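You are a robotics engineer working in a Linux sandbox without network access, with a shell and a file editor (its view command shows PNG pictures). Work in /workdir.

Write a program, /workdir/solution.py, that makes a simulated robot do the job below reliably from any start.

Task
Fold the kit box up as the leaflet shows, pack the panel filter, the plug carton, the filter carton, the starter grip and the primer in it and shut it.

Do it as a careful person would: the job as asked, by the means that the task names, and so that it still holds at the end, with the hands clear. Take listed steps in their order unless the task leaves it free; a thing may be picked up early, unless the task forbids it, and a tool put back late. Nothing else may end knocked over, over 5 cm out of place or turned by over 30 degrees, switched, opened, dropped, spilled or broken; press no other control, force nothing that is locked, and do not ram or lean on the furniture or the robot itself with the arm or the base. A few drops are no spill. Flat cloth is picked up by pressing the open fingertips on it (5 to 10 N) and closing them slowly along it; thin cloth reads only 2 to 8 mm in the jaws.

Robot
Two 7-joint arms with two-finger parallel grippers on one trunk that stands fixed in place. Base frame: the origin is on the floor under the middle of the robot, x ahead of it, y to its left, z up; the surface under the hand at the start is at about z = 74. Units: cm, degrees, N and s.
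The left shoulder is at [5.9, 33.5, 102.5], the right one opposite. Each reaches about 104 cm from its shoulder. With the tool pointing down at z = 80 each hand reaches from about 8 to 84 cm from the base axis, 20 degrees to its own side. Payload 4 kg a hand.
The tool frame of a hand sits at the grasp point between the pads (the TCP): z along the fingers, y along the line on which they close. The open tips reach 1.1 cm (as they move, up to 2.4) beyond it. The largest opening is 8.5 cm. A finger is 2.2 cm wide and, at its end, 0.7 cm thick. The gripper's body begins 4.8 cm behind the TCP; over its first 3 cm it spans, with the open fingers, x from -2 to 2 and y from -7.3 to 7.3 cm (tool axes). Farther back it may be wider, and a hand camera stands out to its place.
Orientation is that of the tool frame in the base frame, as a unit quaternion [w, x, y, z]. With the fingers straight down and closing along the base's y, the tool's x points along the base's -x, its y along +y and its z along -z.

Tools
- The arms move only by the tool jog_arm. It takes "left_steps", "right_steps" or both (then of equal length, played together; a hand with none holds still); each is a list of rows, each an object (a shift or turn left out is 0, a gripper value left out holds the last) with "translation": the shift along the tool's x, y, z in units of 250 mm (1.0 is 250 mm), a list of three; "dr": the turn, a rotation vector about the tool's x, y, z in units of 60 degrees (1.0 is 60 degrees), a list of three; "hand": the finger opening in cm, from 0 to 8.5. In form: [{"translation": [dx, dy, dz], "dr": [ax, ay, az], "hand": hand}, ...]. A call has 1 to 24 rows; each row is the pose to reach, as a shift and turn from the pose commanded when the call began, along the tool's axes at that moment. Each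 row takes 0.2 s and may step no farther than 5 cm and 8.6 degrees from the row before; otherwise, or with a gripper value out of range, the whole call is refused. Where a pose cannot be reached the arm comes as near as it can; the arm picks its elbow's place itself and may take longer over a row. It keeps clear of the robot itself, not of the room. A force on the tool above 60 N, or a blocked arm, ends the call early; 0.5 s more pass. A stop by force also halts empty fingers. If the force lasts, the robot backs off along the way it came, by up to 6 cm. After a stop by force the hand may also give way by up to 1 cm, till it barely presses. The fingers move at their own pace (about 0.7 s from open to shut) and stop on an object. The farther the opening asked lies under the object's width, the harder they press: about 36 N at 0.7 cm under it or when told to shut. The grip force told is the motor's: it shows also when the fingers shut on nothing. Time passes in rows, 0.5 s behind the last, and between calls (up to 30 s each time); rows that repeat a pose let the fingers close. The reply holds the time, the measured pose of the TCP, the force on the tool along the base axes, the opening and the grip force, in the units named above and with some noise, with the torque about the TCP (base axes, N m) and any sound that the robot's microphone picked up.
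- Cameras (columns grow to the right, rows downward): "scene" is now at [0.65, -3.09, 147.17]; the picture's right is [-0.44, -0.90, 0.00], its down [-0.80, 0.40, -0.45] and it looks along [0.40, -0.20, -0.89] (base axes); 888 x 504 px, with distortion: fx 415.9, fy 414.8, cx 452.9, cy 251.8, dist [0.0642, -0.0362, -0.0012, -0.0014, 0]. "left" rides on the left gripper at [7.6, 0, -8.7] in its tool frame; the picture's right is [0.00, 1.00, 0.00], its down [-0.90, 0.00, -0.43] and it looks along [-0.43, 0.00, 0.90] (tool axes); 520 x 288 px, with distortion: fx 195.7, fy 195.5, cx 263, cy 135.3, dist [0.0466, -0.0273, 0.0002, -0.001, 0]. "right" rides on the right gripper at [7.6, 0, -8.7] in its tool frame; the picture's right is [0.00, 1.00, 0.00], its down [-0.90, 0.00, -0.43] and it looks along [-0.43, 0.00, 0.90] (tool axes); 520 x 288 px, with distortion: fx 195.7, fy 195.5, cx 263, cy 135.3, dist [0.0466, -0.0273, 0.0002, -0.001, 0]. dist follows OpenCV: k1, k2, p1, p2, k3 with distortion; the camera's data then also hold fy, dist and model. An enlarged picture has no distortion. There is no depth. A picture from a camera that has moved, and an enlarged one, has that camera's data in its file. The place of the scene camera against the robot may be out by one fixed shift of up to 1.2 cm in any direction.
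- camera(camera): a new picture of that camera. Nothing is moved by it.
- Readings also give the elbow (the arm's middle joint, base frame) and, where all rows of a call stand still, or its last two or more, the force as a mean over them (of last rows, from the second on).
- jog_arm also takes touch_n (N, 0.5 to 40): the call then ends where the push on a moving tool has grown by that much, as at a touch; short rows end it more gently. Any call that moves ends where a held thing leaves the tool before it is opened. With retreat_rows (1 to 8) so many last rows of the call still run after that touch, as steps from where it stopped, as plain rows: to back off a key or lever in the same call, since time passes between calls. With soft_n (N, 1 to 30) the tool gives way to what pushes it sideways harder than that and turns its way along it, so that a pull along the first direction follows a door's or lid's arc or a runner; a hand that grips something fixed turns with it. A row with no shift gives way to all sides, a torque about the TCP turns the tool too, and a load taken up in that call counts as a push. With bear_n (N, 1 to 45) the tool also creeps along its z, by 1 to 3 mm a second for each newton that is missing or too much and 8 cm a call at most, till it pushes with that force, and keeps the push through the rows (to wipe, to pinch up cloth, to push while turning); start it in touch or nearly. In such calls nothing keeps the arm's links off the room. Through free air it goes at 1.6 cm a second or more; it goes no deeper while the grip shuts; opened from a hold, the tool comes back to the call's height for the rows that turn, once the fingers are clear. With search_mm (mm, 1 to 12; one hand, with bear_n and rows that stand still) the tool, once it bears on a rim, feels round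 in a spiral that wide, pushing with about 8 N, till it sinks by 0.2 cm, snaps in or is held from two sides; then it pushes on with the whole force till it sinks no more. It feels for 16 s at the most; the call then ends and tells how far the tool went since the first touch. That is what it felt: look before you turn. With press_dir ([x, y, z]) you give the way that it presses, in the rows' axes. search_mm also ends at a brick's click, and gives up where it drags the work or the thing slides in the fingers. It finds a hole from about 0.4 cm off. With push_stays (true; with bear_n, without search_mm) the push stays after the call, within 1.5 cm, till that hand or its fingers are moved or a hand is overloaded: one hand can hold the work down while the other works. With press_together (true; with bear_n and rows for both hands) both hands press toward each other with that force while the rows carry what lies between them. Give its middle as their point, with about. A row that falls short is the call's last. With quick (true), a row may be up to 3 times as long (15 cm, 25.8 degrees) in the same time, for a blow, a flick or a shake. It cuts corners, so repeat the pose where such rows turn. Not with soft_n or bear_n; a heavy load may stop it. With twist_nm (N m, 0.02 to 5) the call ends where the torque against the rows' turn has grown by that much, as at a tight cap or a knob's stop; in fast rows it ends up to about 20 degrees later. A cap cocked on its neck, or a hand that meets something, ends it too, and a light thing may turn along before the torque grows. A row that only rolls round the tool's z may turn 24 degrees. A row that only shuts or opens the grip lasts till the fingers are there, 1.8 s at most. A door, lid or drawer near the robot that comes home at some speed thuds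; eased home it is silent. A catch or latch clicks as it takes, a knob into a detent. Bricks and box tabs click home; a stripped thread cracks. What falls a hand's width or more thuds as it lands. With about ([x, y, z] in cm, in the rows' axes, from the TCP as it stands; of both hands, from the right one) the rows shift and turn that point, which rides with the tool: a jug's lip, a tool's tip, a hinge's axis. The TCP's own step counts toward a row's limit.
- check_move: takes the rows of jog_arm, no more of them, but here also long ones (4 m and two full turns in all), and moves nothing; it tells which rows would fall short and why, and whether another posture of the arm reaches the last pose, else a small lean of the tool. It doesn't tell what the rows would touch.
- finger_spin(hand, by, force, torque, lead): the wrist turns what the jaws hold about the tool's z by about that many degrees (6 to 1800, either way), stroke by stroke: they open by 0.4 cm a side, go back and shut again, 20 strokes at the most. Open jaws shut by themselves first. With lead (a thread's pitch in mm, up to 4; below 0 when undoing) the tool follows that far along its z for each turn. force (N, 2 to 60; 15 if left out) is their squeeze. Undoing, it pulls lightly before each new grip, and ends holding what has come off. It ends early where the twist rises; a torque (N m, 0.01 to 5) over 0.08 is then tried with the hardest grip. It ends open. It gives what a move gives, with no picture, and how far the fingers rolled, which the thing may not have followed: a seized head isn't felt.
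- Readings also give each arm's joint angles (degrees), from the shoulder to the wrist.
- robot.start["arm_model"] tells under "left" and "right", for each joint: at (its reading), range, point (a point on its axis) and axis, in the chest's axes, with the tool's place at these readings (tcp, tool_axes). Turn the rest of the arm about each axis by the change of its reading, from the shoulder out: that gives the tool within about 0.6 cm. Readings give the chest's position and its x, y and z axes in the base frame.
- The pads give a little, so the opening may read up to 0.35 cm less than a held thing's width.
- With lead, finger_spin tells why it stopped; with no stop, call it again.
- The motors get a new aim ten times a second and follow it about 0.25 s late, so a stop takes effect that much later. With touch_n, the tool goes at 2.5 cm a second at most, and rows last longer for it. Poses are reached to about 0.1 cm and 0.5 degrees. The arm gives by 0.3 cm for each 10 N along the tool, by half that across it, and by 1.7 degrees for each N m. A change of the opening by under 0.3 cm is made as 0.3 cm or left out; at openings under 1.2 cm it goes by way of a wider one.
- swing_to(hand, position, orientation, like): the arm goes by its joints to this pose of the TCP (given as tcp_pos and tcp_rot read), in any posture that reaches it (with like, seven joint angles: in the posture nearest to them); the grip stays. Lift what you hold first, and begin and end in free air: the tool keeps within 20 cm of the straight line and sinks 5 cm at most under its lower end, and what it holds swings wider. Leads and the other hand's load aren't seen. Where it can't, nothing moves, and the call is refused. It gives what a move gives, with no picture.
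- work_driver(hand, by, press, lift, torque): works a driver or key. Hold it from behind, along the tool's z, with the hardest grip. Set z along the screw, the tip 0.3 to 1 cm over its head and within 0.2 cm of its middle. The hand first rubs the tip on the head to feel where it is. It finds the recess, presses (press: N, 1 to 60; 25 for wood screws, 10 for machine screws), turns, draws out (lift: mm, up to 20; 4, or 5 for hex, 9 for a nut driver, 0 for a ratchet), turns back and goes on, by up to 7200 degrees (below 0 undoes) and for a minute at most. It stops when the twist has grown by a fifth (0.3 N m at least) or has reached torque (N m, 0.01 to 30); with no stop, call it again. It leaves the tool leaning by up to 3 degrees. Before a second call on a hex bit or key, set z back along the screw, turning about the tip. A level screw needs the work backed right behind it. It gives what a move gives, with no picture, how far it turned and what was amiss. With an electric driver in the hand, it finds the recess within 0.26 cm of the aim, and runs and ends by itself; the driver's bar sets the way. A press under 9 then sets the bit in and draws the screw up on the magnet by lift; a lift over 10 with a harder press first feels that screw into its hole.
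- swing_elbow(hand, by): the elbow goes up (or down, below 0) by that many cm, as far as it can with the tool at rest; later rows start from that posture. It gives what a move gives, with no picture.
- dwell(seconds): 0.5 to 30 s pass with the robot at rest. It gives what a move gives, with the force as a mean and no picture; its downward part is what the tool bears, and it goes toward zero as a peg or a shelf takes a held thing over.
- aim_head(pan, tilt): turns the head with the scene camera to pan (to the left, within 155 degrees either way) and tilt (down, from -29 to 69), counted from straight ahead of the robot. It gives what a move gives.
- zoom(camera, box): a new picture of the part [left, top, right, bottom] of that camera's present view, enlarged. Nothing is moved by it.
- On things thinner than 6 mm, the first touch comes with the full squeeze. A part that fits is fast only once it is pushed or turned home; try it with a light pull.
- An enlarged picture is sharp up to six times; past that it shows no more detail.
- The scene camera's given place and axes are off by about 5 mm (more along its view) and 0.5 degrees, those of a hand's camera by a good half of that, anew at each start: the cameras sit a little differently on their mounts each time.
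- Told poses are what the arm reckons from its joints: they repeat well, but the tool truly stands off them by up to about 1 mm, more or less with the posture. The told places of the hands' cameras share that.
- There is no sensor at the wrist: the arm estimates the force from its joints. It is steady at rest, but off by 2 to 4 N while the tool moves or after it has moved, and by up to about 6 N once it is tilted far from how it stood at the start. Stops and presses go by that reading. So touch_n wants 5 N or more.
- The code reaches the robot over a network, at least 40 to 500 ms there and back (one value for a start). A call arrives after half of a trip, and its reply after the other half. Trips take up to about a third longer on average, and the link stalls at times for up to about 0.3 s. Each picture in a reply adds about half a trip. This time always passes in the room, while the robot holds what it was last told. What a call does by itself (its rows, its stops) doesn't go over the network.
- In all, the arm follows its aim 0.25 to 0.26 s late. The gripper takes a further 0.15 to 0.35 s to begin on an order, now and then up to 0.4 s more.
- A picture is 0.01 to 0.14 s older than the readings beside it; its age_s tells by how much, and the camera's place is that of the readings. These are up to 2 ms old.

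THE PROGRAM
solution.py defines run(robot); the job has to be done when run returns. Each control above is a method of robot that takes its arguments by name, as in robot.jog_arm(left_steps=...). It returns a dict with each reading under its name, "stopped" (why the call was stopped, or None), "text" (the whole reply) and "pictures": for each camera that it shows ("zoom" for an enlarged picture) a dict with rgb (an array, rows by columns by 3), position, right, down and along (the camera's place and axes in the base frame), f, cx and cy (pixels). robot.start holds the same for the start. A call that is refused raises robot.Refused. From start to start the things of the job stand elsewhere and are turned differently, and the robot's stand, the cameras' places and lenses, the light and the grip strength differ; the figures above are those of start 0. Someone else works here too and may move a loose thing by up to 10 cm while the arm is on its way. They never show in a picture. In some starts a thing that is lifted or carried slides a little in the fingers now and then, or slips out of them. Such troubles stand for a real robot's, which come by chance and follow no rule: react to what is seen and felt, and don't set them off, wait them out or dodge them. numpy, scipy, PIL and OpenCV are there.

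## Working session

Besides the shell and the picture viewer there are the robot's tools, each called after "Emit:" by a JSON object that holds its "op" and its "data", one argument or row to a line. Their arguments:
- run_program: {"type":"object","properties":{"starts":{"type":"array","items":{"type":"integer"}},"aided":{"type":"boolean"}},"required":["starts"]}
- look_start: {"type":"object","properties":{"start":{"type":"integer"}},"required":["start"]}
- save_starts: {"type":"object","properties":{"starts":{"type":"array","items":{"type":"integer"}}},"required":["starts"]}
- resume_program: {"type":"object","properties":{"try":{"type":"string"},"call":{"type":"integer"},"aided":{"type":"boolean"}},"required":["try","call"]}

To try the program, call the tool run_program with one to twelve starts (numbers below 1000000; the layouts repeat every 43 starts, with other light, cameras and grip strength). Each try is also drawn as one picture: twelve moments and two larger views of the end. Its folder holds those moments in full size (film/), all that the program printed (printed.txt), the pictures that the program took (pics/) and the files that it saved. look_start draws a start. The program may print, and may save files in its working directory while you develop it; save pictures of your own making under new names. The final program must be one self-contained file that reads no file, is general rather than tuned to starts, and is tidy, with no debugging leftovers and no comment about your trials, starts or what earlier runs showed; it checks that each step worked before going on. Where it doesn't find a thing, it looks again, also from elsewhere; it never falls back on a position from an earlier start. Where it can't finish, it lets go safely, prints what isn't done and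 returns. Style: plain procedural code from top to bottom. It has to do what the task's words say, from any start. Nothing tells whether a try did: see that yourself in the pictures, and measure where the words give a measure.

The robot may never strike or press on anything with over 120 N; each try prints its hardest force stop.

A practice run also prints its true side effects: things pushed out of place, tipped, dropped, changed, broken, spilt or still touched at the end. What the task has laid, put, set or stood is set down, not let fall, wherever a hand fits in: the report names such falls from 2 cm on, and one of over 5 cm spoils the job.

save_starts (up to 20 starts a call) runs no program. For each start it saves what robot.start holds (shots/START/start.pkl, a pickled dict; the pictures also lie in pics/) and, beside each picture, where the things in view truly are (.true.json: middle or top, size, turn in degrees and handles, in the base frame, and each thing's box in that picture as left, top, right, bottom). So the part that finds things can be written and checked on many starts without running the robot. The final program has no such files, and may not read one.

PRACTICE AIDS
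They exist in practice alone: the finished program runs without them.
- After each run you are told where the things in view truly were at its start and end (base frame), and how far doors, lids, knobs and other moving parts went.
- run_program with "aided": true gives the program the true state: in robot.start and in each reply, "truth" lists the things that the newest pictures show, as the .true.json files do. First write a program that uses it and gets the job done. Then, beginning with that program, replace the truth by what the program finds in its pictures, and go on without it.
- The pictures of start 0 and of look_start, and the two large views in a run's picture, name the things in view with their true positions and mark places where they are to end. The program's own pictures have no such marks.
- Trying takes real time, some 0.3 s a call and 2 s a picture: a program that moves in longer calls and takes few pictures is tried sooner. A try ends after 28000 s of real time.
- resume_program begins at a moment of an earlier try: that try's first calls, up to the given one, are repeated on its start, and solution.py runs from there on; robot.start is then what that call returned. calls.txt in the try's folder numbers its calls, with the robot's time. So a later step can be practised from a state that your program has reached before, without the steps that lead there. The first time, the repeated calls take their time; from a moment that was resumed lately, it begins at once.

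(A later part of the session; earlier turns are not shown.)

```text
truly, at the start (base frame, cm): kit box middle [56.9, -7.0, 74.1], turned 67.0 degrees; panel filter middle [65.1, 21.3, 75.0], turned 100.0 degrees; kit box inside top [56.7, -7.0, 74.3], turned 67.0 degrees; plug carton middle [38.8, 24.4, 75.1], turned 124.0 degrees; filter carton middle [51.5, -33.9, 75.1], turned -70.0 degrees; starter grip middle [43.3, -43.2, 74.9], turned -171.0 degrees; primer middle [78.1, 5.2, 75.1], turned -50.0 degrees; kit box right back ear middle [52.8, 7.8, 74.1], turned to 0.0 degrees (shut 90.0, open 0.0); kit box right lid wing middle [43.7, 10.6, 74.1], turned to 0.0 degrees (shut 90.0, open 0.0); kit box right side middle [61.6, 4.1, 74.1], turned to 0.0 degrees (shut 90.0, open 0.0); kit box back wall middle [48.0, -3.2, 74.1], turned to -0.0 degrees (shut 90.0, open 0.0); kit box lid middle [39.7, 0.3, 74.1], turned to -0.0 degrees (shut 90.0, open 0.0); kit box left side middle [52.1, -18.2, 74.1], turned to 0.0 degrees (shut 90.0, open 0.0); kit box left back ear middle [43.3, -14.4, 74.1], turned to 0.0 degrees (shut 90.0, open 0.0); kit box left front ear middle [61.0, -22.0, 74.1], turned to -0.0 degrees (shut 90.0, open 0.0); kit box right front ear middle [70.6, 0.2, 74.1], turned to -0.0 degrees (shut 90.0, open 0.0)
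truly, at the end (base frame, cm): kit box inside top [43.4, -3.9, 74.3], turned -103.0 degrees; kit box right side middle [41.2, -13.2, 76.6], turned to 89.7 degrees (shut 90.0, open 0.0); kit box left side middle [45.4, 5.6, 76.6], turned to 89.7 degrees (shut 90.0, open 0.0); kit box right lid wing middle [41.8, -12.9, 76.9], turned to 89.9 degrees (shut 90.0, open 0.0); kit box left lid wing middle [45.8, 5.1, 76.9], turned to 89.3 degrees (shut 90.0, open 0.0); kit box right front ear middle [35.1, -8.9, 76.6], turned to 89.6 degrees (shut 90.0, open 0.0); kit box right back ear middle [48.4, -12.0, 76.6], turned to 89.8 degrees (shut 90.0, open 0.0); kit box left back ear middle [51.4, 1.4, 76.6], turned to 89.8 degrees (shut 90.0, open 0.0); kit box wall top middle [36.6, -2.3, 79.1], turned to 76.5 degrees (shut 90.0, open 0.0); kit box lid middle [44.0, -4.0, 78.7], turned to 95.2 degrees (shut 90.0, open 0.0); kit box inner wall middle [37.0, -2.4, 76.8], turned to 102.4 degrees (shut 90.0, open 0.0); kit box front wall middle [36.3, -2.3, 76.6], turned to 89.6 degrees (shut 90.0, open 0.0); kit box lid flap middle [37.4, -2.5, 76.4], turned to 84.5 degrees (shut 90.0, open 0.0); kit box back wall middle [50.4, -5.4, 76.6], turned to 87.6 degrees (shut 90.0, open 0.0)
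truly, parts that move: kit box right back ear turns from 90 (shut) to 0 (open) degrees: 0 at the start, -28.3 to 157.4 on the way, 89.8 at the end; kit box right lid wing turns from 90 (shut) to 0 (open) degrees: 0 at the start, 0 to 171.2 on the way, 89.9 at the end; kit box right side turns from 90 (shut) to 0 (open) degrees: 0 at the start, 0 to 147.2 on the way, 89.7 at the end; kit box back wall turns from 90 (shut) to 0 (open) degrees: -0 at the start, -0.1 to 90.5 on the way, 87.6 at the end; kit box lid turns from 90 (shut) to 0 (open) degrees: -0 at the start, -0 to 95.2 on the way, 95.2 at the end; kit box left side turns from 90 (shut) to 0 (open) degrees: 0 at the start, 0 to 149.5 on the way, 89.7 at the end; kit box left back ear turns from 90 (shut) to 0 (open) degrees: 0 at the start, -36.5 to 157.7 on the way, 89.8 at the end; kit box left front ear turns from 90 (shut) to 0 (open) degrees: -0 at the start, -36.6 to 157.2 on the way, 89.6 at the end
The kit box is folded, packed and shut.

start 541: the program ran to its end; ended at 1075 s after 519 calls; force stops 0; side effects: none; picture: runs/094_start541/film.png
truly, at the start (base frame, cm): kit box middle [59.8, -7.9, 74.1], turned 80.0 degrees; panel filter middle [67.1, 20.2, 75.0], turned 56.0 degrees; kit box inside top [59.7, -7.9, 74.3], turned 80.0 degrees; plug carton middle [51.6, 24.1, 75.1], turned -126.0 degrees; filter carton middle [52.5, -28.7, 75.1], turned -54.0 degrees; starter grip middle [41.2, -28.0, 74.9], turned 124.0 degrees; primer middle [64.3, 11.1, 75.1], turned -69.0 degrees; kit box left back ear middle [48.3, -18.1, 74.1], turned to 0.0 degrees (shut 90.0, open 0.0); kit box left side middle [57.7, -19.8, 74.1], turned to 0.0 degrees (shut 90.0,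 open 0.0); kit box right back ear middle [52.6, 5.7, 74.1], turned to 0.0 degrees (shut 90.0, open 0.0); kit box right lid wing middle [43.1, 6.3, 74.1], turned to 0.0 degrees (shut 90.0, open 0.0); kit box left lid wing middle [39.1, -15.4, 74.1], turned to 0.0 degrees (shut 90.0, open 0.0); kit box left front ear middle [67.3, -21.5, 74.1], turned to -0.0 degrees (shut 90.0, open 0.0); kit box right side middle [62.0, 4.0, 74.1], turned to 0.0 degrees (shut 90.0, open 0.0); kit box back wall middle [50.4, -6.2, 74.1], turned to -0.0 degrees (shut 90.0, open 0.0); kit box lid middle [41.4, -4.6, 74.1], turned to -0.0 degrees (shut 90.0, open 0.0)
truly, at the end (base frame, cm): kit box middle [46.4, 6.4, 74.1], turned -83.0 degrees; panel filter middle [44.4, 11.2, 75.3], turned 6.0 degrees; kit box inside top [46.5, 6.4, 74.3], turned -83.0 degrees; plug carton middle [50.5, 3.2, 75.4], turned 96.0 degrees; filter carton middle [45.5, 0.3, 75.4], turned -173.0 degrees; starter grip middle [44.9, 5.2, 75.2], turned 6.0 degrees; primer middle [49.8, 11.7, 75.4], turned -64.0 degrees; kit box left side middle [45.3, 16.0, 76.6], turned to 89.6 degrees (shut 90.0, open 0.0); kit box left lid wing middle [45.8, 15.4, 77.0], turned to 95.5 degrees (shut 90.0, open 0.0); kit box right side middle [47.5, -3.2, 76.6], turned to 89.6 degrees (shut 90.0, open 0.0); kit box right lid wing middle [47.9, -2.7, 77.0], turned to 89.7 degrees (shut 90.0, open 0.0); kit box left front ear middle [38.8, 12.3, 76.6], turned to 89.6 degrees (shut 90.0, open 0.0); kit box right front ear middle [40.3, -1.1, 76.6], turned to 89.6 degrees (shut 90.0, open 0.0); kit box left back ear middle [52.4, 14.0, 76.6], turned to 89.8 degrees (shut 90.0, open 0.0); kit box right back ear middle [53.9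, 0.3, 76.6], turned to 89.8 degrees (shut 90.0, open 0.0); kit box wall top middle [39.6, 5.6, 79.1], turned to 74.4 degrees (shut 90.0, open 0.0)
truly, parts that move: kit box left back ear turns from 90 (shut) to 0 (open) degrees: 0 at the start, -42.7 to 155.2 on the way, 89.8 at the end; kit box left side turns from 90 (shut) to 0 (open) degrees: 0 at the start, 0 to 151.2 on the way, 89.6 at the end; kit box right back ear turns from 90 (shut) to 0 (open) degrees: 0 at the start, -34.4 to 157.8 on the way, 89.8 at the end; kit box right lid wing turns from 90 (shut) to 0 (open) degrees: 0 at the start, 0 to 170.6 on the way, 89.7 at the end; kit box left lid wing turns from 90 (shut) to 0 (open) degrees: 0 at the start, 0 to 172 on the way, 95.5 at the end; kit box left front ear turns from 90 (shut) to 0 (open) degrees: -0 at the start, -42.8 to 159 on the way, 89.6 at the end; kit box right side turns from 90 (shut) to 0 (open) degrees: 0 at the start, 0 to 148.9 on the way, 89.6 at the end; kit box back wall turns from 90 (shut) to 0 (open) degrees: -0 at the start, -0 to 90.5 on the way, 86.5 at the end
The kit box is folded, packed and shut.

start 608: the program ran to its end; ended at 901 s after 443 calls; force stops 0; side effects: none; picture: runs/094_start608/film.png
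truly, at the start (base frame, cm): kit box middle [52.3, 0.2, 74.1], turned -94.0 degrees; panel filter middle [47.8, 22.6, 75.0], turned 95.0 degrees; kit box inside top [52.5, 0.2, 74.3], turned -94.0 degrees; plug carton middle [40.5, 37.8, 75.1], turned 4.0 degrees; filter carton middle [60.1, -32.9, 75.1], turned 4.0 degrees; starter grip middle [47.1, -21.7, 74.9], turned -60.0 degrees; primer middle [54.0, 28.0, 75.1], turned 152.0 degrees; kit box right front ear middle [41.7, -11.1, 74.1], turned to -0.0 degrees (shut 90.0, open 0.0); kit box right side middle [51.4, -11.9, 74.1], turned to 0.0 degrees (shut 90.0, open 0.0); kit box left front ear middle [43.5, 13.0, 74.1], turned to -0.0 degrees (shut 90.0, open 0.0); kit box left side middle [53.2, 12.3, 74.1], turned to 0.0 degrees (shut 90.0, open 0.0); kit box front wall middle [42.7, 0.9, 74.1], turned to -0.0 degrees (shut 90.0, open 0.0); kit box wall top middle [39.9, 1.1, 74.1], turned to -0.0 degrees (shut 90.0, open 0.0); kit box right back ear middle [61.0, -12.6, 74.1], turned to 0.0 degrees (shut 90.0, open 0.0); kit box inner wall middle [37.2, 1.3, 74.1], turned to -0.0 degrees (shut 90.0, open 0.0); kit box left back ear middle [62.7, 11.6, 74.1], turned to 0.0 degrees (shut 90.0, open 0.0)
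truly, at the end (base frame, cm): kit box middle [46.3, 4.2, 74.1], turned -84.0 degrees; panel filter middle [44.3, 8.9, 75.3], turned -174.0 degrees; kit box inside top [46.5, 4.2, 74.3], turned -84.0 degrees; plug carton middle [50.4, 0.9, 75.4], turned -84.0 degrees; filter carton middle [45.4, -1.8, 75.4], turned 6.0 degrees; starter grip middle [45.2, 3.1, 75.2], turned -174.0 degrees; primer middle [49.7, 9.5, 75.4], turned 162.0 degrees; kit box left side middle [45.2, 13.8, 76.6], turned to 89.5 degrees (shut 90.0, open 0.0); kit box left lid wing middle [45.7, 13.4, 77.0], turned to 89.6 degrees (shut 90.0, open 0.0); kit box right side middle [47.4, -5.4, 76.6], turned to 89.5 degrees (shut 90.0, open 0.0); kit box right lid wing middle [47.8, -4.9, 77.0], turned to 89.2 degrees (shut 90.0, open 0.0); kit box right front ear middle [40.3, -3.3, 76.6], turned to 89.6 degrees (shut 90.0, open 0.0); kit box left front ear middle [38.8, 10.2, 76.6], turned to 89.6 degrees (shut 90.0, open 0.0); kit box left back ear middle [52.3, 11.8, 76.6], turned to 89.8 degrees (shut 90.0, open 0.0); kit box right back ear middle [53.9, -1.9, 76.6], turned to 89.8 degrees (shut 90.0, open 0.0); kit box wall top middle [39.5, 3.4, 79.1], turned to 74.7 degrees (shut 90.0, open 0.0)
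truly, parts that move: kit box right front ear turns from 90 (shut) to 0 (open) degrees: -0 at the start, -40 to 157.4 on the way, 89.6 at the end; kit box right side turns from 90 (shut) to 0 (open) degrees: 0 at the start, 0 to 150.4 on the way, 89.5 at the end; kit box left front ear turns from 90 (shut) to 0 (open) degrees: -0 at the start, -35.7 to 157.2 on the way, 89.6 at the end; kit box left side turns from 90 (shut) to 0 (open) degrees: 0 at the start, 0 to 149.2 on the way, 89.5 at the end; kit box front wall turns from 90 (shut) to 0 (open) degrees: -0 at the start, -0.1 to 91.1 on the way, 89.6 at the end; kit box wall top turns from 90 (shut) to 0 (open) degrees: -0 at the start, -0 to 80.7 on the way, 74.7 at the end; kit box right back ear turns from 90 (shut) to 0 (open) degrees: 0 at the start, -39.9 to 156.2 on the way, 89.8 at the end; kit box inner wall turns from 90 (shut) to 0 (open) degrees: -0 at the start, -0 to 142.4 on the way, 104.2 at the end
Trouble on the way to pack the panel filter: the panel filter is not in the hand.
The kit box is folded, packed and shut.

start 777: the program ran to its end; ended at 837 s after 437 calls; force stops 0; side effects: none; picture: runs/094_start777/film.png
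truly, at the start (base frame, cm): kit box middle [53.9, 1.5, 74.1], turned -122.0 degrees; panel filter middle [48.1, 30.2, 75.0], turned 32.0 degrees; kit box inside top [54.0, 1.4, 74.3], turned -122.0 degrees; plug carton middle [35.9, 25.9, 75.1], turned -99.0 degrees; filter carton middle [37.5, -17.5, 75.1], turned 131.0 degrees; starter grip middle [60.6, -26.9, 74.9], turned -85.0 degrees; primer middle [71.3, 15.4, 75.1], turned -112.0 degrees; kit box right back ear middle [55.6, -13.9, 74.1], turned to 0.0 degrees (shut 90.0, open 0.0); kit box right side middle [47.5, -8.8, 74.1], turned to 0.0 degrees (shut 90.0, open 0.0); kit box left front ear middle [52.0, 16.9, 74.1], turned to -0.0 degrees (shut 90.0, open 0.0); kit box right lid wing middle [64.2, -18.0, 74.1], turned to 0.0 degrees (shut 90.0, open 0.0); kit box back wall middle [62.0, -3.6, 74.1], turned to -0.0 degrees (shut 90.0, open 0.0); kit box right front ear middle [39.2, -3.6, 74.1], turned to -0.0 degrees (shut 90.0, open 0.0); kit box lid middle [69.8, -8.4, 74.1], turned to -0.0 degrees (shut 90.0, open 0.0); kit box inner wall middle [41.0, 9.5, 74.1], turned to -0.0 degrees (shut 90.0, open 0.0); kit box left side middle [60.3, 11.8, 74.1], turned to 0.0 degrees (shut 90.0, open 0.0)
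truly, at the end (base frame, cm): kit box middle [44.5, -2.2, 74.1], turned -102.0 degrees; kit box inside top [44.6, -2.2, 74.3], turned -102.0 degrees; kit box right side middle [42.5, -11.6, 76.6], turned to 89.5 degrees (shut 90.0, open 0.0); kit box right lid wing middle [43.0, -11.3, 77.0], turned to 89.4 degrees (shut 90.0, open 0.0); kit box left side middle [46.4, 7.3, 76.6], turned to 89.5 degrees (shut 90.0, open 0.0); kit box left lid wing middle [46.8, 6.8, 77.0], turned to 89.3 degrees (shut 90.0, open 0.0); kit box left front ear middle [39.1, 5.8, 76.6], turned to 89.6 degrees (shut 90.0, open 0.0); kit box right front ear middle [36.4, -7.4, 76.6], turned to 89.6 degrees (shut 90.0, open 0.0); kit box right back ear middle [49.7, -10.3, 76.6], turned to 89.8 degrees (shut 90.0, open 0.0); kit box left back ear middle [52.5, 3.2, 76.6], turned to 89.8 degrees (shut 90.0, open 0.0); kit box wall top middle [37.8, -0.8, 79.1], turned to 74.7 degrees (shut 90.0, open 0.0); kit box inner wall middle [38.1, -0.9, 76.8], turned to 104.2 degrees (shut 90.0, open 0.0); kit box lid middle [45.1, -2.3, 78.9], turned to 94.0 degrees (shut 90.0, open 0.0); kit box lid flap middle [38.6, -1.0, 76.7], turned to 85.7 degrees (shut 90.0, open 0.0); kit box front wall middle [37.4, -0.7, 76.6], turned to 89.6 degrees (shut 90.0, open 0.0); kit box back wall middle [51.6, -3.6, 76.6], turned to 87.5 degrees (shut 90.0, open 0.0)
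truly, parts that move: kit box right back ear turns from 90 (shut) to 0 (open) degrees: 0 at the start, -36.1 to 156.3 on the way, 89.8 at the end; kit box right side turns from 90 (shut) to 0 (open) degrees: 0 at the start, 0 to 149.4 on the way, 89.5 at the end; kit box left front ear turns from 90 (shut) to 0 (open) degrees: -0 at the start, -29 to 157.2 on the way, 89.6 at the end; kit box right lid wing turns from 90 (shut) to 0 (open) degrees: 0 at the start, 0 to 172 on the way, 89.4 at the end; kit box back wall turns from 90 (shut) to 0 (open) degrees: -0 at the start, -0.1 to 90.5 on the way, 87.5 at the end; kit box right front ear turns from 90 (shut) to 0 (open) degrees: -0 at the start, -36.2 to 157.2 on the way, 89.6 at the end; kit box lid turns from 90 (shut) to 0 (open) degrees: -0 at the start, -0.1 to 94 on the way, 94 at the end; kit box inner wall turns from 90 (shut) to 0 (open) degrees: -0 at the start, -0 to 143.7 on the way, 104.2 at the end
Trouble on the way to pack the panel filter: the panel filter slipped out of the hand.
The kit box is folded, packed and shut.

start 908: the program ran to its end; ended at 806 s after 404 calls; force stops 0; side effects: none; picture: runs/094_start908/film.png
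truly, at the start (base frame, cm): kit box middle [47.2, 8.1, 74.1], turned -81.0 degrees; panel filter middle [50.3, 31.0, 75.0], turned 139.0 degrees; kit box inside top [47.4, 8.2, 74.3], turned -81.0 degrees; plug carton middle [41.3, 30.8, 75.1], turned -113.0 degrees; filter carton middle [47.8, -18.4, 75.1], turned -59.0 degrees; starter grip middle [43.0, -29.0, 74.9], turned -49.0 degrees; primer middle [32.8, 34.6, 75.1], turned -155.0 degrees; kit box right front ear middle [39.5, -5.3, 74.1], turned to -0.0 degrees (shut 90.0, open 0.0); kit box right side middle [49.2, -3.8, 74.1], turned to 0.0 degrees (shut 90.0, open 0.0); kit box right back ear middle [58.6, -2.3, 74.1], turned to 0.0 degrees (shut 90.0, open 0.0); kit box front wall middle [37.7, 6.6, 74.1], turned to -0.0 degrees (shut 90.0, open 0.0); kit box wall top middle [35.0, 6.2, 74.1], turned to -0.0 degrees (shut 90.0, open 0.0); kit box inner wall middle [32.3, 5.8, 74.1], turned to -0.0 degrees (shut 90.0, open 0.0); kit box left back ear middle [54.8, 21.6, 74.1], turned to 0.0 degrees (shut 90.0, open 0.0); kit box back wall middle [56.8, 9.7, 74.1], turned to -0.0 degrees (shut 90.0, open 0.0); kit box left side middle [45.3, 20.1, 74.1], turned to 0.0 degrees (shut 90.0, open 0.0)
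truly, at the end (base frame, cm): kit box middle [45.1, 11.9, 74.1], turned -77.0 degrees; panel filter middle [42.7, 16.5, 75.3], turned -167.0 degrees; kit box inside top [45.3, 11.9, 74.3], turned -77.0 degrees; plug carton middle [49.6, 9.0, 75.4], turned -77.0 degrees; filter carton middle [45.1, 5.8, 75.4], turned -167.0 degrees; starter grip middle [44.0, 10.6, 75.2], turned -168.0 degrees; primer middle [47.9, 17.6, 75.4], turned -141.0 degrees; kit box left side middle [42.9, 21.3, 76.6], turned to 89.3 degrees (shut 90.0, open 0.0); kit box left lid wing middle [43.5, 21.0, 77.1], turned to 89.3 degrees (shut 90.0, open 0.0); kit box right side middle [47.3, 2.4, 76.6], turned to 89.3 degrees (shut 90.0, open 0.0); kit box right lid wing middle [47.6, 3.0, 77.1], turned to 88.6 degrees (shut 90.0, open 0.0); kit box left front ear middle [36.9, 16.9, 76.6], turned to 89.6 degrees (shut 90.0, open 0.0); kit box right front ear middle [39.9, 3.8, 76.6], turned to 89.6 degrees (shut 90.0, open 0.0); kit box left back ear middle [50.2, 20.2, 76.6], turned to 89.7 degrees (shut 90.0, open 0.0); kit box right back ear middle [53.3, 6.7, 76.6], turned to 89.7 degrees (shut 90.0, open 0.0); kit box wall top middle [38.4, 10.3, 79.1], turned to 76.4 degrees (shut 90.0, open 0.0)
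truly, parts that move: kit box right front ear turns from 90 (shut) to 0 (open) degrees: -0 at the start, -41.4 to 157.1 on the way, 89.6 at the end; kit box right side turns from 90 (shut) to 0 (open) degrees: 0 at the start, 0 to 150.8 on the way, 89.3 at the end; kit box right back ear turns from 90 (shut) to 0 (open) degrees: 0 at the start, -41.4 to 156.3 on the way, 89.7 at the end; kit box front wall turns from 90 (shut) to 0 (open) degrees: -0 at the start, -0 to 90.7 on the way, 89.6 at the end; kit box wall top turns from 90 (shut) to 0 (open) degrees: -0 at the start, -0 to 80.9 on the way, 76.4 at the end; kit box inner wall turns from 90 (shut) to 0 (open) degrees: -0 at the start, -0 to 143.5 on the way, 102.5 at the end; kit box left back ear turns from 90 (shut) to 0 (open) degrees: 0 at the start, -47.7 to 154.6 on the way, 89.7 at the end; kit box back wall turns from 90 (shut) to 0 (open) degrees: -0 at the start, -0.2 to 90.5 on the way, 86.4 at the end
The kit box is folded, packed and shut.

start 1234: the program ran to its end; ended at 854 s after 438 calls; force stops 0; side effects: none; picture: runs/094_start1234/film.png
truly, at the start (base frame, cm): kit box middle [47.0, 2.4, 74.1], turned -125.0 degrees; panel filter middle [52.0, 27.4, 75.0], turned 113.0 degrees; kit box inside top [47.2, 2.3, 74.3], turned -125.0 degrees; plug carton middle [40.7, 29.1, 75.1], turned 120.0 degrees; filter carton middle [37.4, -18.0, 75.1], turned -64.0 degrees; starter grip middle [34.1, -25.9, 74.9], turned -22.0 degrees; primer middle [51.7, 40.2, 75.1], turned 13.0 degrees; kit box right side middle [40.1, -7.6, 74.1], turned to 0.0 degrees (shut 90.0, open 0.0); kit box right back ear middle [48.0, -13.0, 74.1], turned to 0.0 degrees (shut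 90.0, open 0.0); kit box back wall middle [54.9, -3.1, 74.1], turned to -0.0 degrees (shut 90.0, open 0.0); kit box right front ear middle [32.1, -2.0, 74.1], turned to -0.0 degrees (shut 90.0, open 0.0); kit box right lid wing middle [56.4, -17.6, 74.1], turned to 0.0 degrees (shut 90.0, open 0.0); kit box front wall middle [39.1, 7.9, 74.1], turned to -0.0 degrees (shut 90.0, open 0.0); kit box lid middle [62.4, -8.3, 74.1], turned to 0.0 degrees (shut 90.0, open 0.0); kit box wall top middle [36.8, 9.4, 74.1], turned to -0.0 degrees (shut 90.0, open 0.0); kit box inner wall middle [34.6, 11.0, 74.1], turned to -0.0 degrees (shut 90.0, open 0.0)
truly, at the end (base frame, cm): kit box middle [44.5, -2.2, 74.1], turned -101.0 degrees; kit box inside top [44.6, -2.3, 74.3], turned -101.0 degrees; kit box right side middle [42.6, -11.7, 76.6], turned to 89.5 degrees (shut 90.0, open 0.0); kit box right lid wing middle [43.1, -11.4, 77.0], turned to 89.2 degrees (shut 90.0, open 0.0); kit box left side middle [46.4, 7.3, 76.6], turned to 89.5 degrees (shut 90.0, open 0.0); kit box left lid wing middle [46.7, 6.7, 77.0], turned to 89.6 degrees (shut 90.0, open 0.0); kit box right front ear middle [36.4, -7.5, 76.6], turned to 89.6 degrees (shut 90.0, open 0.0); kit box right back ear middle [49.8, -10.4, 76.6], turned to 89.8 degrees (shut 90.0, open 0.0); kit box left back ear middle [52.5, 3.2, 76.6], turned to 89.8 degrees (shut 90.0, open 0.0); kit box wall top middle [37.8, -0.9, 79.1], turned to 74.9 degrees (shut 90.0, open 0.0); kit box lid middle [45.2, -2.4, 78.9], turned to 93.9 degrees (shut 90.0, open 0.0); kit box inner wall middle [38.1, -0.9, 76.8], turned to 103.9 degrees (shut 90.0, open 0.0); kit box lid flap middle [38.6, -1.0, 76.7], turned to 85.8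 degrees (shut 90.0, open 0.0); kit box front wall middle [37.4, -0.8, 76.6], turned to 89.6 degrees (shut 90.0, open 0.0); kit box back wall middle [51.6, -3.7, 76.6], turned to 87.5 degrees (shut 90.0, open 0.0)
truly, parts that move: kit box right side turns from 90 (shut) to 0 (open) degrees: 0 at the start, 0 to 150.4 on the way, 89.5 at the end; kit box right back ear turns from 90 (shut) to 0 (open) degrees: 0 at the start, -39.8 to 155.3 on the way, 89.8 at the end; kit box back wall turns from 90 (shut) to 0 (open) degrees: -0 at the start, -0.3 to 90.5 on the way, 87.5 at the end; kit box right front ear turns from 90 (shut) to 0 (open) degrees: -0 at the start, -39.9 to 158.7 on the way, 89.6 at the end; kit box right lid wing turns from 90 (shut) to 0 (open) degrees: 0 at the start, 0 to 170.7 on the way, 89.2 at the end; kit box front wall turns from 90 (shut) to 0 (open) degrees: -0 at the start, -0.1 to 91.1 on the way, 89.6 at the end; kit box lid turns from 90 (shut) to 0 (open) degrees: 0 at the start, 0 to 93.9 on the way, 93.9 at the end; kit box wall top turns from 90 (shut) to 0 (open) degrees: -0 at the start, -0 to 79.8 on the way, 74.9 at the end
Trouble on the way to pack the primer: the primer is not in the hand.
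The kit box is folded, packed and shut.

start 4321: the program ran to its end; ended at 1416 s after 695 calls; force stops 0; side effects: none; picture: runs/094_start4321/film.png
truly, at the start (base frame, cm): kit box middle [59.1, -1.6, 74.1], turned -84.0 degrees; panel filter middle [53.8, 25.6, 75.0], turned 40.0 degrees; kit box inside top [59.2, -1.6, 74.3], turned -84.0 degrees; plug carton middle [40.0, 33.4, 75.1], turned -102.0 degrees; filter carton middle [62.3, -25.0, 75.1], turned -154.0 degrees; starter grip middle [41.5, -36.3, 74.9], turned -108.0 degrees; primer middle [37.0, 7.8, 75.1], turned 61.0 degrees; kit box right front ear middle [50.6, -14.7, 74.1], turned to -0.0 degrees (shut 90.0, open 0.0); kit box right side middle [60.3, -13.7, 74.1], turned to 0.0 degrees (shut 90.0, open 0.0); kit box right back ear middle [69.8, -12.7, 74.1], turned to 0.0 degrees (shut 90.0, open 0.0); kit box front wall middle [49.5, -2.6, 74.1], turned to -0.0 degrees (shut 90.0, open 0.0); kit box wall top middle [46.7, -2.9, 74.1], turned to -0.0 degrees (shut 90.0, open 0.0); kit box inner wall middle [44.0, -3.2, 74.1], turned to -0.0 degrees (shut 90.0, open 0.0); kit box left front ear middle [48.1, 9.4, 74.1], turned to -0.0 degrees (shut 90.0, open 0.0); kit box right lid wing middle [79.1, -10.7, 74.1], turned to 0.0 degrees (shut 90.0, open 0.0); kit box left side middle [57.8, 10.4, 74.1], turned to 0.0 degrees (shut 90.0, open 0.0)
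truly, at the end (base frame, cm): kit box middle [44.0, -6.0, 74.1], turned -80.0 degrees; panel filter middle [46.1, -4.3, 76.7], turned 10.0 degrees; kit box inside top [44.1, -6.0, 74.3], turned -80.0 degrees; plug carton middle [40.0, 33.4, 75.1], turned -102.0 degrees; filter carton middle [62.3, -25.0, 75.1], turned -154.0 degrees; starter grip middle [41.5, -36.3, 74.9], turned -108.0 degrees; primer middle [37.0, 7.8, 75.1], turned 61.0 degrees; kit box right side middle [45.6, -15.6, 76.6], turned to 88.8 degrees (shut 90.0, open 0.0)
truly, parts that move: kit box right front ear turns from 90 (shut) to 0 (open) degrees: -0 at the start, -33.9 to 157 on the way, 89.6 at the end; kit box right side turns from 90 (shut) to 0 (open) degrees: 0 at the start, 0 to 148.7 on the way, 88.8 at the end; kit box right back ear turns from 90 (shut) to 0 (open) degrees: 0 at the start, -33.8 to 157.8 on the way, 84.1 at the end; kit box front wall turns from 90 (shut) to 0 (open) degrees: -0 at the start, -0.1 to 91.2 on the way, 89.6 at the end; kit box wall top turns from 90 (shut) to 0 (open) degrees: -0 at the start, -0 to 80.3 on the way, 74.8 at the end; kit box inner wall turns from 90 (shut) to 0 (open) degrees: -0 at the start, -0 to 140.5 on the way, 104.1 at the end; kit box left front ear turns from 90 (shut) to 0 (open) degrees: -0 at the start, -37.1 to 157.4 on the way, 89.6 at the end; kit box right lid wing turns from 90 (shut) to 0 (open) degrees: 0 at the start, 0 to 172 on the way, 91.2 at the end
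Trouble on the way to fold the ears in: a pose is out of reach.
Trouble on the way to pack the panel filter: the panel filter slipped out of the hand.
Trouble on the way to pack the panel filter: the fingers do not get round the panel filter.
Trouble on the way to pack the panel filter: the fingers do not get round the panel filter.
Trouble on the way to pack the panel filter: the fingers do not get round the panel filter.
Trouble on the way to pack the panel filter: the fingers do not get round the panel filter.
Not done: pack the panel filter; pack the plug carton; pack the filter carton; pack the starter grip; pack the primer; shut the lid.

start 702: the program ran to its end; ended at 804 s after 404 calls; force stops 0; side effects: none; picture: runs/094_start702/film.png
truly, at the start (base frame, cm): kit box middle [52.1, 1.0, 74.1], turned -103.0 degrees; panel filter middle [43.9, 25.8, 75.0], turned 91.0 degrees; kit box inside top [52.2, 1.0, 74.3], turned -103.0 degrees; plug carton middle [55.9, 31.0, 75.1], turned 153.0 degrees; filter carton middle [34.3, -17.0, 75.1], turned -9.0 degrees; starter grip middle [51.9, -31.2, 74.9], turned 173.0 degrees; primer middle [37.0, 27.1, 75.1], turned 38.0 degrees; kit box right side middle [49.4, -10.8, 74.1], turned to 0.0 degrees (shut 90.0, open 0.0); kit box right back ear middle [58.8, -12.9, 74.1], turned to 0.0 degrees (shut 90.0, open 0.0); kit box right front ear middle [39.9, -8.7, 74.1], turned to -0.0 degrees (shut 90.0, open 0.0); kit box back wall middle [61.5, -1.1, 74.1], turned to -0.0 degrees (shut 90.0, open 0.0); kit box right lid wing middle [68.2, -13.9, 74.1], turned to 0.0 degrees (shut 90.0, open 0.0); kit box front wall middle [42.7, 3.1, 74.1], turned to -0.0 degrees (shut 90.0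, open 0.0); kit box left front ear middle [45.2, 14.9, 74.1], turned to -0.0 degrees (shut 90.0, open 0.0); kit box lid middle [70.4, -3.1, 74.1], turned to 0.0 degrees (shut 90.0, open 0.0); kit box left side middle [54.7, 12.8, 74.1], turned to 0.0 degrees (shut 90.0, open 0.0)
truly, at the end (base frame, cm): kit box middle [43.5, -3.9, 74.1], turned -103.0 degrees; kit box inside top [43.6, -3.9, 74.3], turned -103.0 degrees; kit box right side middle [41.4, -13.3, 76.6], turned to 89.4 degrees (shut 90.0, open 0.0); kit box right lid wing middle [41.9, -13.0, 77.1], turned to 89.1 degrees (shut 90.0, open 0.0); kit box left side middle [45.6, 5.6, 76.6], turned to 89.4 degrees (shut 90.0, open 0.0); kit box left lid wing middle [45.9, 5.0, 77.1], turned to 89.1 degrees (shut 90.0, open 0.0); kit box right front ear middle [35.3, -9.0, 76.6], turned to 89.6 degrees (shut 90.0, open 0.0); kit box right back ear middle [48.6, -12.1, 76.6], turned to 89.7 degrees (shut 90.0, open 0.0); kit box left back ear middle [51.7, 1.4, 76.6], turned to 89.8 degrees (shut 90.0, open 0.0); kit box wall top middle [36.8, -2.4, 79.1], turned to 75.4 degrees (shut 90.0, open 0.0); kit box lid middle [44.2, -4.0, 78.9], turned to 93.7 degrees (shut 90.0, open 0.0); kit box inner wall middle [37.2, -2.5, 76.8], turned to 103.5 degrees (shut 90.0, open 0.0); kit box lid flap middle [37.6, -2.6, 76.8], turned to 86.0 degrees (shut 90.0, open 0.0); kit box front wall middle [36.5, -2.3, 76.6], turned to 89.6 degrees (shut 90.0, open 0.0); kit box back wall middle [50.6, -5.5, 76.6], turned to 87.5 degrees (shut 90.0, open 0.0)
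truly, parts that move: kit box right side turns from 90 (shut) to 0 (open) degrees: 0 at the start, 0 to 149.8 on the way, 89.4 at the end; kit box right back ear turns from 90 (shut) to 0 (open) degrees: 0 at the start, -37.5 to 154.5 on the way, 89.7 at the end; kit box right front ear turns from 90 (shut) to 0 (open) degrees: -0 at the start, -37.6 to 158.4 on the way, 89.6 at the end; kit box back wall turns from 90 (shut) to 0 (open) degrees: -0 at the start, -0.2 to 90.5 on the way, 87.5 at the end; kit box right lid wing turns from 90 (shut) to 0 (open) degrees: 0 at the start, 0 to 170 on the way, 89.1 at the end; kit box front wall turns from 90 (shut) to 0 (open) degrees: -0 at the start, -0 to 91.1 on the way, 89.6 at the end; kit box left front ear turns from 90 (shut) to 0 (open) degrees: -0 at the start, -36.1 to 157.9 on the way, 89.6 at the end; kit box lid turns from 90 (shut) to 0 (open) degrees: 0 at the start, 0 to 93.7 on the way, 93.7 at the end
The kit box is folded, packed and shut.

start 876: the program ran to its end; ended at 902 s after 447 calls; force stops 0; side effects: none; picture: runs/094_start876/film.png
truly, at the start (base frame, cm): kit box middle [43.1, -1.0, 74.1], turned -91.0 degrees; panel filter middle [27.9, 20.7, 75.0], turned -103.0 degrees; kit box inside top [43.3, -1.0, 74.3], turned -91.0 degrees; plug carton middle [43.9, 34.2, 75.1], turned 138.0 degrees; filter carton middle [32.4, -26.0, 75.1], turned 100.0 degrees; starter grip middle [43.6, -21.9, 74.9], turned 120.0 degrees; primer middle [63.9, 19.1, 75.1], turned 60.0 degrees; kit box left side middle [43.4, 11.1, 74.1], turned to 0.0 degrees (shut 90.0, open 0.0); kit box left back ear middle [52.9, 10.8, 74.1], turned to 0.0 degrees (shut 90.0,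 open 0.0); kit box left front ear middle [33.6, 11.3, 74.1], turned to -0.0 degrees (shut 90.0, open 0.0); kit box right side middle [42.8, -13.1, 74.1], turned to 0.0 degrees (shut 90.0, open 0.0); kit box left lid wing middle [62.4, 9.6, 74.1], turned to 0.0 degrees (shut 90.0, open 0.0); kit box right back ear middle [52.4, -13.3, 74.1], turned to 0.0 degrees (shut 90.0, open 0.0); kit box right front ear middle [33.0, -12.9, 74.1], turned to -0.0 degrees (shut 90.0, open 0.0); kit box back wall middle [52.7, -1.3, 74.1], turned to -0.0 degrees (shut 90.0, open 0.0); kit box front wall middle [33.5, -0.8, 74.1], turned to -0.0 degrees (shut 90.0, open 0.0)
truly, at the end (base frame, cm): kit box middle [44.1, -2.1, 74.1], turned -101.0 degrees; kit box inside top [44.3, -2.1, 74.3], turned -101.0 degrees; kit box right side middle [42.3, -11.6, 76.6], turned to 89.6 degrees (shut 90.0, open 0.0); kit box right lid wing middle [42.8, -11.2, 77.0], turned to 89.3 degrees (shut 90.0, open 0.0); kit box left side middle [45.9, 7.4, 76.6], turned to 89.6 degrees (shut 90.0, open 0.0); kit box left lid wing middle [46.3, 6.9, 77.0], turned to 89.6 degrees (shut 90.0, open 0.0); kit box right front ear middle [36.1, -7.4, 76.6], turned to 89.6 degrees (shut 90.0, open 0.0); kit box right back ear middle [49.5, -10.2, 76.6], turned to 89.8 degrees (shut 90.0, open 0.0); kit box left back ear middle [52.1, 3.4, 76.6], turned to 89.8 degrees (shut 90.0, open 0.0); kit box wall top middle [37.4, -0.8, 79.1], turned to 74.2 degrees (shut 90.0, open 0.0); kit box lid middle [44.8, -2.2, 78.8], turned to 94.3 degrees (shut 90.0, open 0.0); kit box inner wall middle [37.7, -0.9, 76.8], turned to 104.6 degrees (shut 90.0, open 0.0); kit box lid flap middle [38.2, -0.9, 76.6], turned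 to 85.5 degrees (shut 90.0, open 0.0); kit box front wall middle [37.1, -0.7, 76.6], turned to 89.7 degrees (shut 90.0, open 0.0); kit box back wall middle [51.2, -3.5, 76.6], turned to 87.5 degrees (shut 90.0, open 0.0)
truly, parts that move: kit box left side turns from 90 (shut) to 0 (open) degrees: 0 at the start, 0 to 150.7 on the way, 89.6 at the end; kit box left back ear turns from 90 (shut) to 0 (open) degrees: 0 at the start, -41 to 155.7 on the way, 89.8 at the end; kit box left front ear turns from 90 (shut) to 0 (open) degrees: -0 at the start, -41.1 to 158.8 on the way, 89.6 at the end; kit box right side turns from 90 (shut) to 0 (open) degrees: 0 at the start, 0 to 150.7 on the way, 89.6 at the end; kit box left lid wing turns from 90 (shut) to 0 (open) degrees: 0 at the start, 0 to 170.9 on the way, 89.6 at the end; kit box right back ear turns from 90 (shut) to 0 (open) degrees: 0 at the start, -41.3 to 155.5 on the way, 89.8 at the end; kit box right front ear turns from 90 (shut) to 0 (open) degrees: -0 at the start, -41.3 to 156.8 on the way, 89.6 at the end; kit box back wall turns from 90 (shut) to 0 (open) degrees: -0 at the start, -0.2 to 90.5 on the way, 87.5 at the end
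Trouble on the way to pack the panel filter: the panel filter slipped out of the hand.
The kit box is folded, packed and shut.
```

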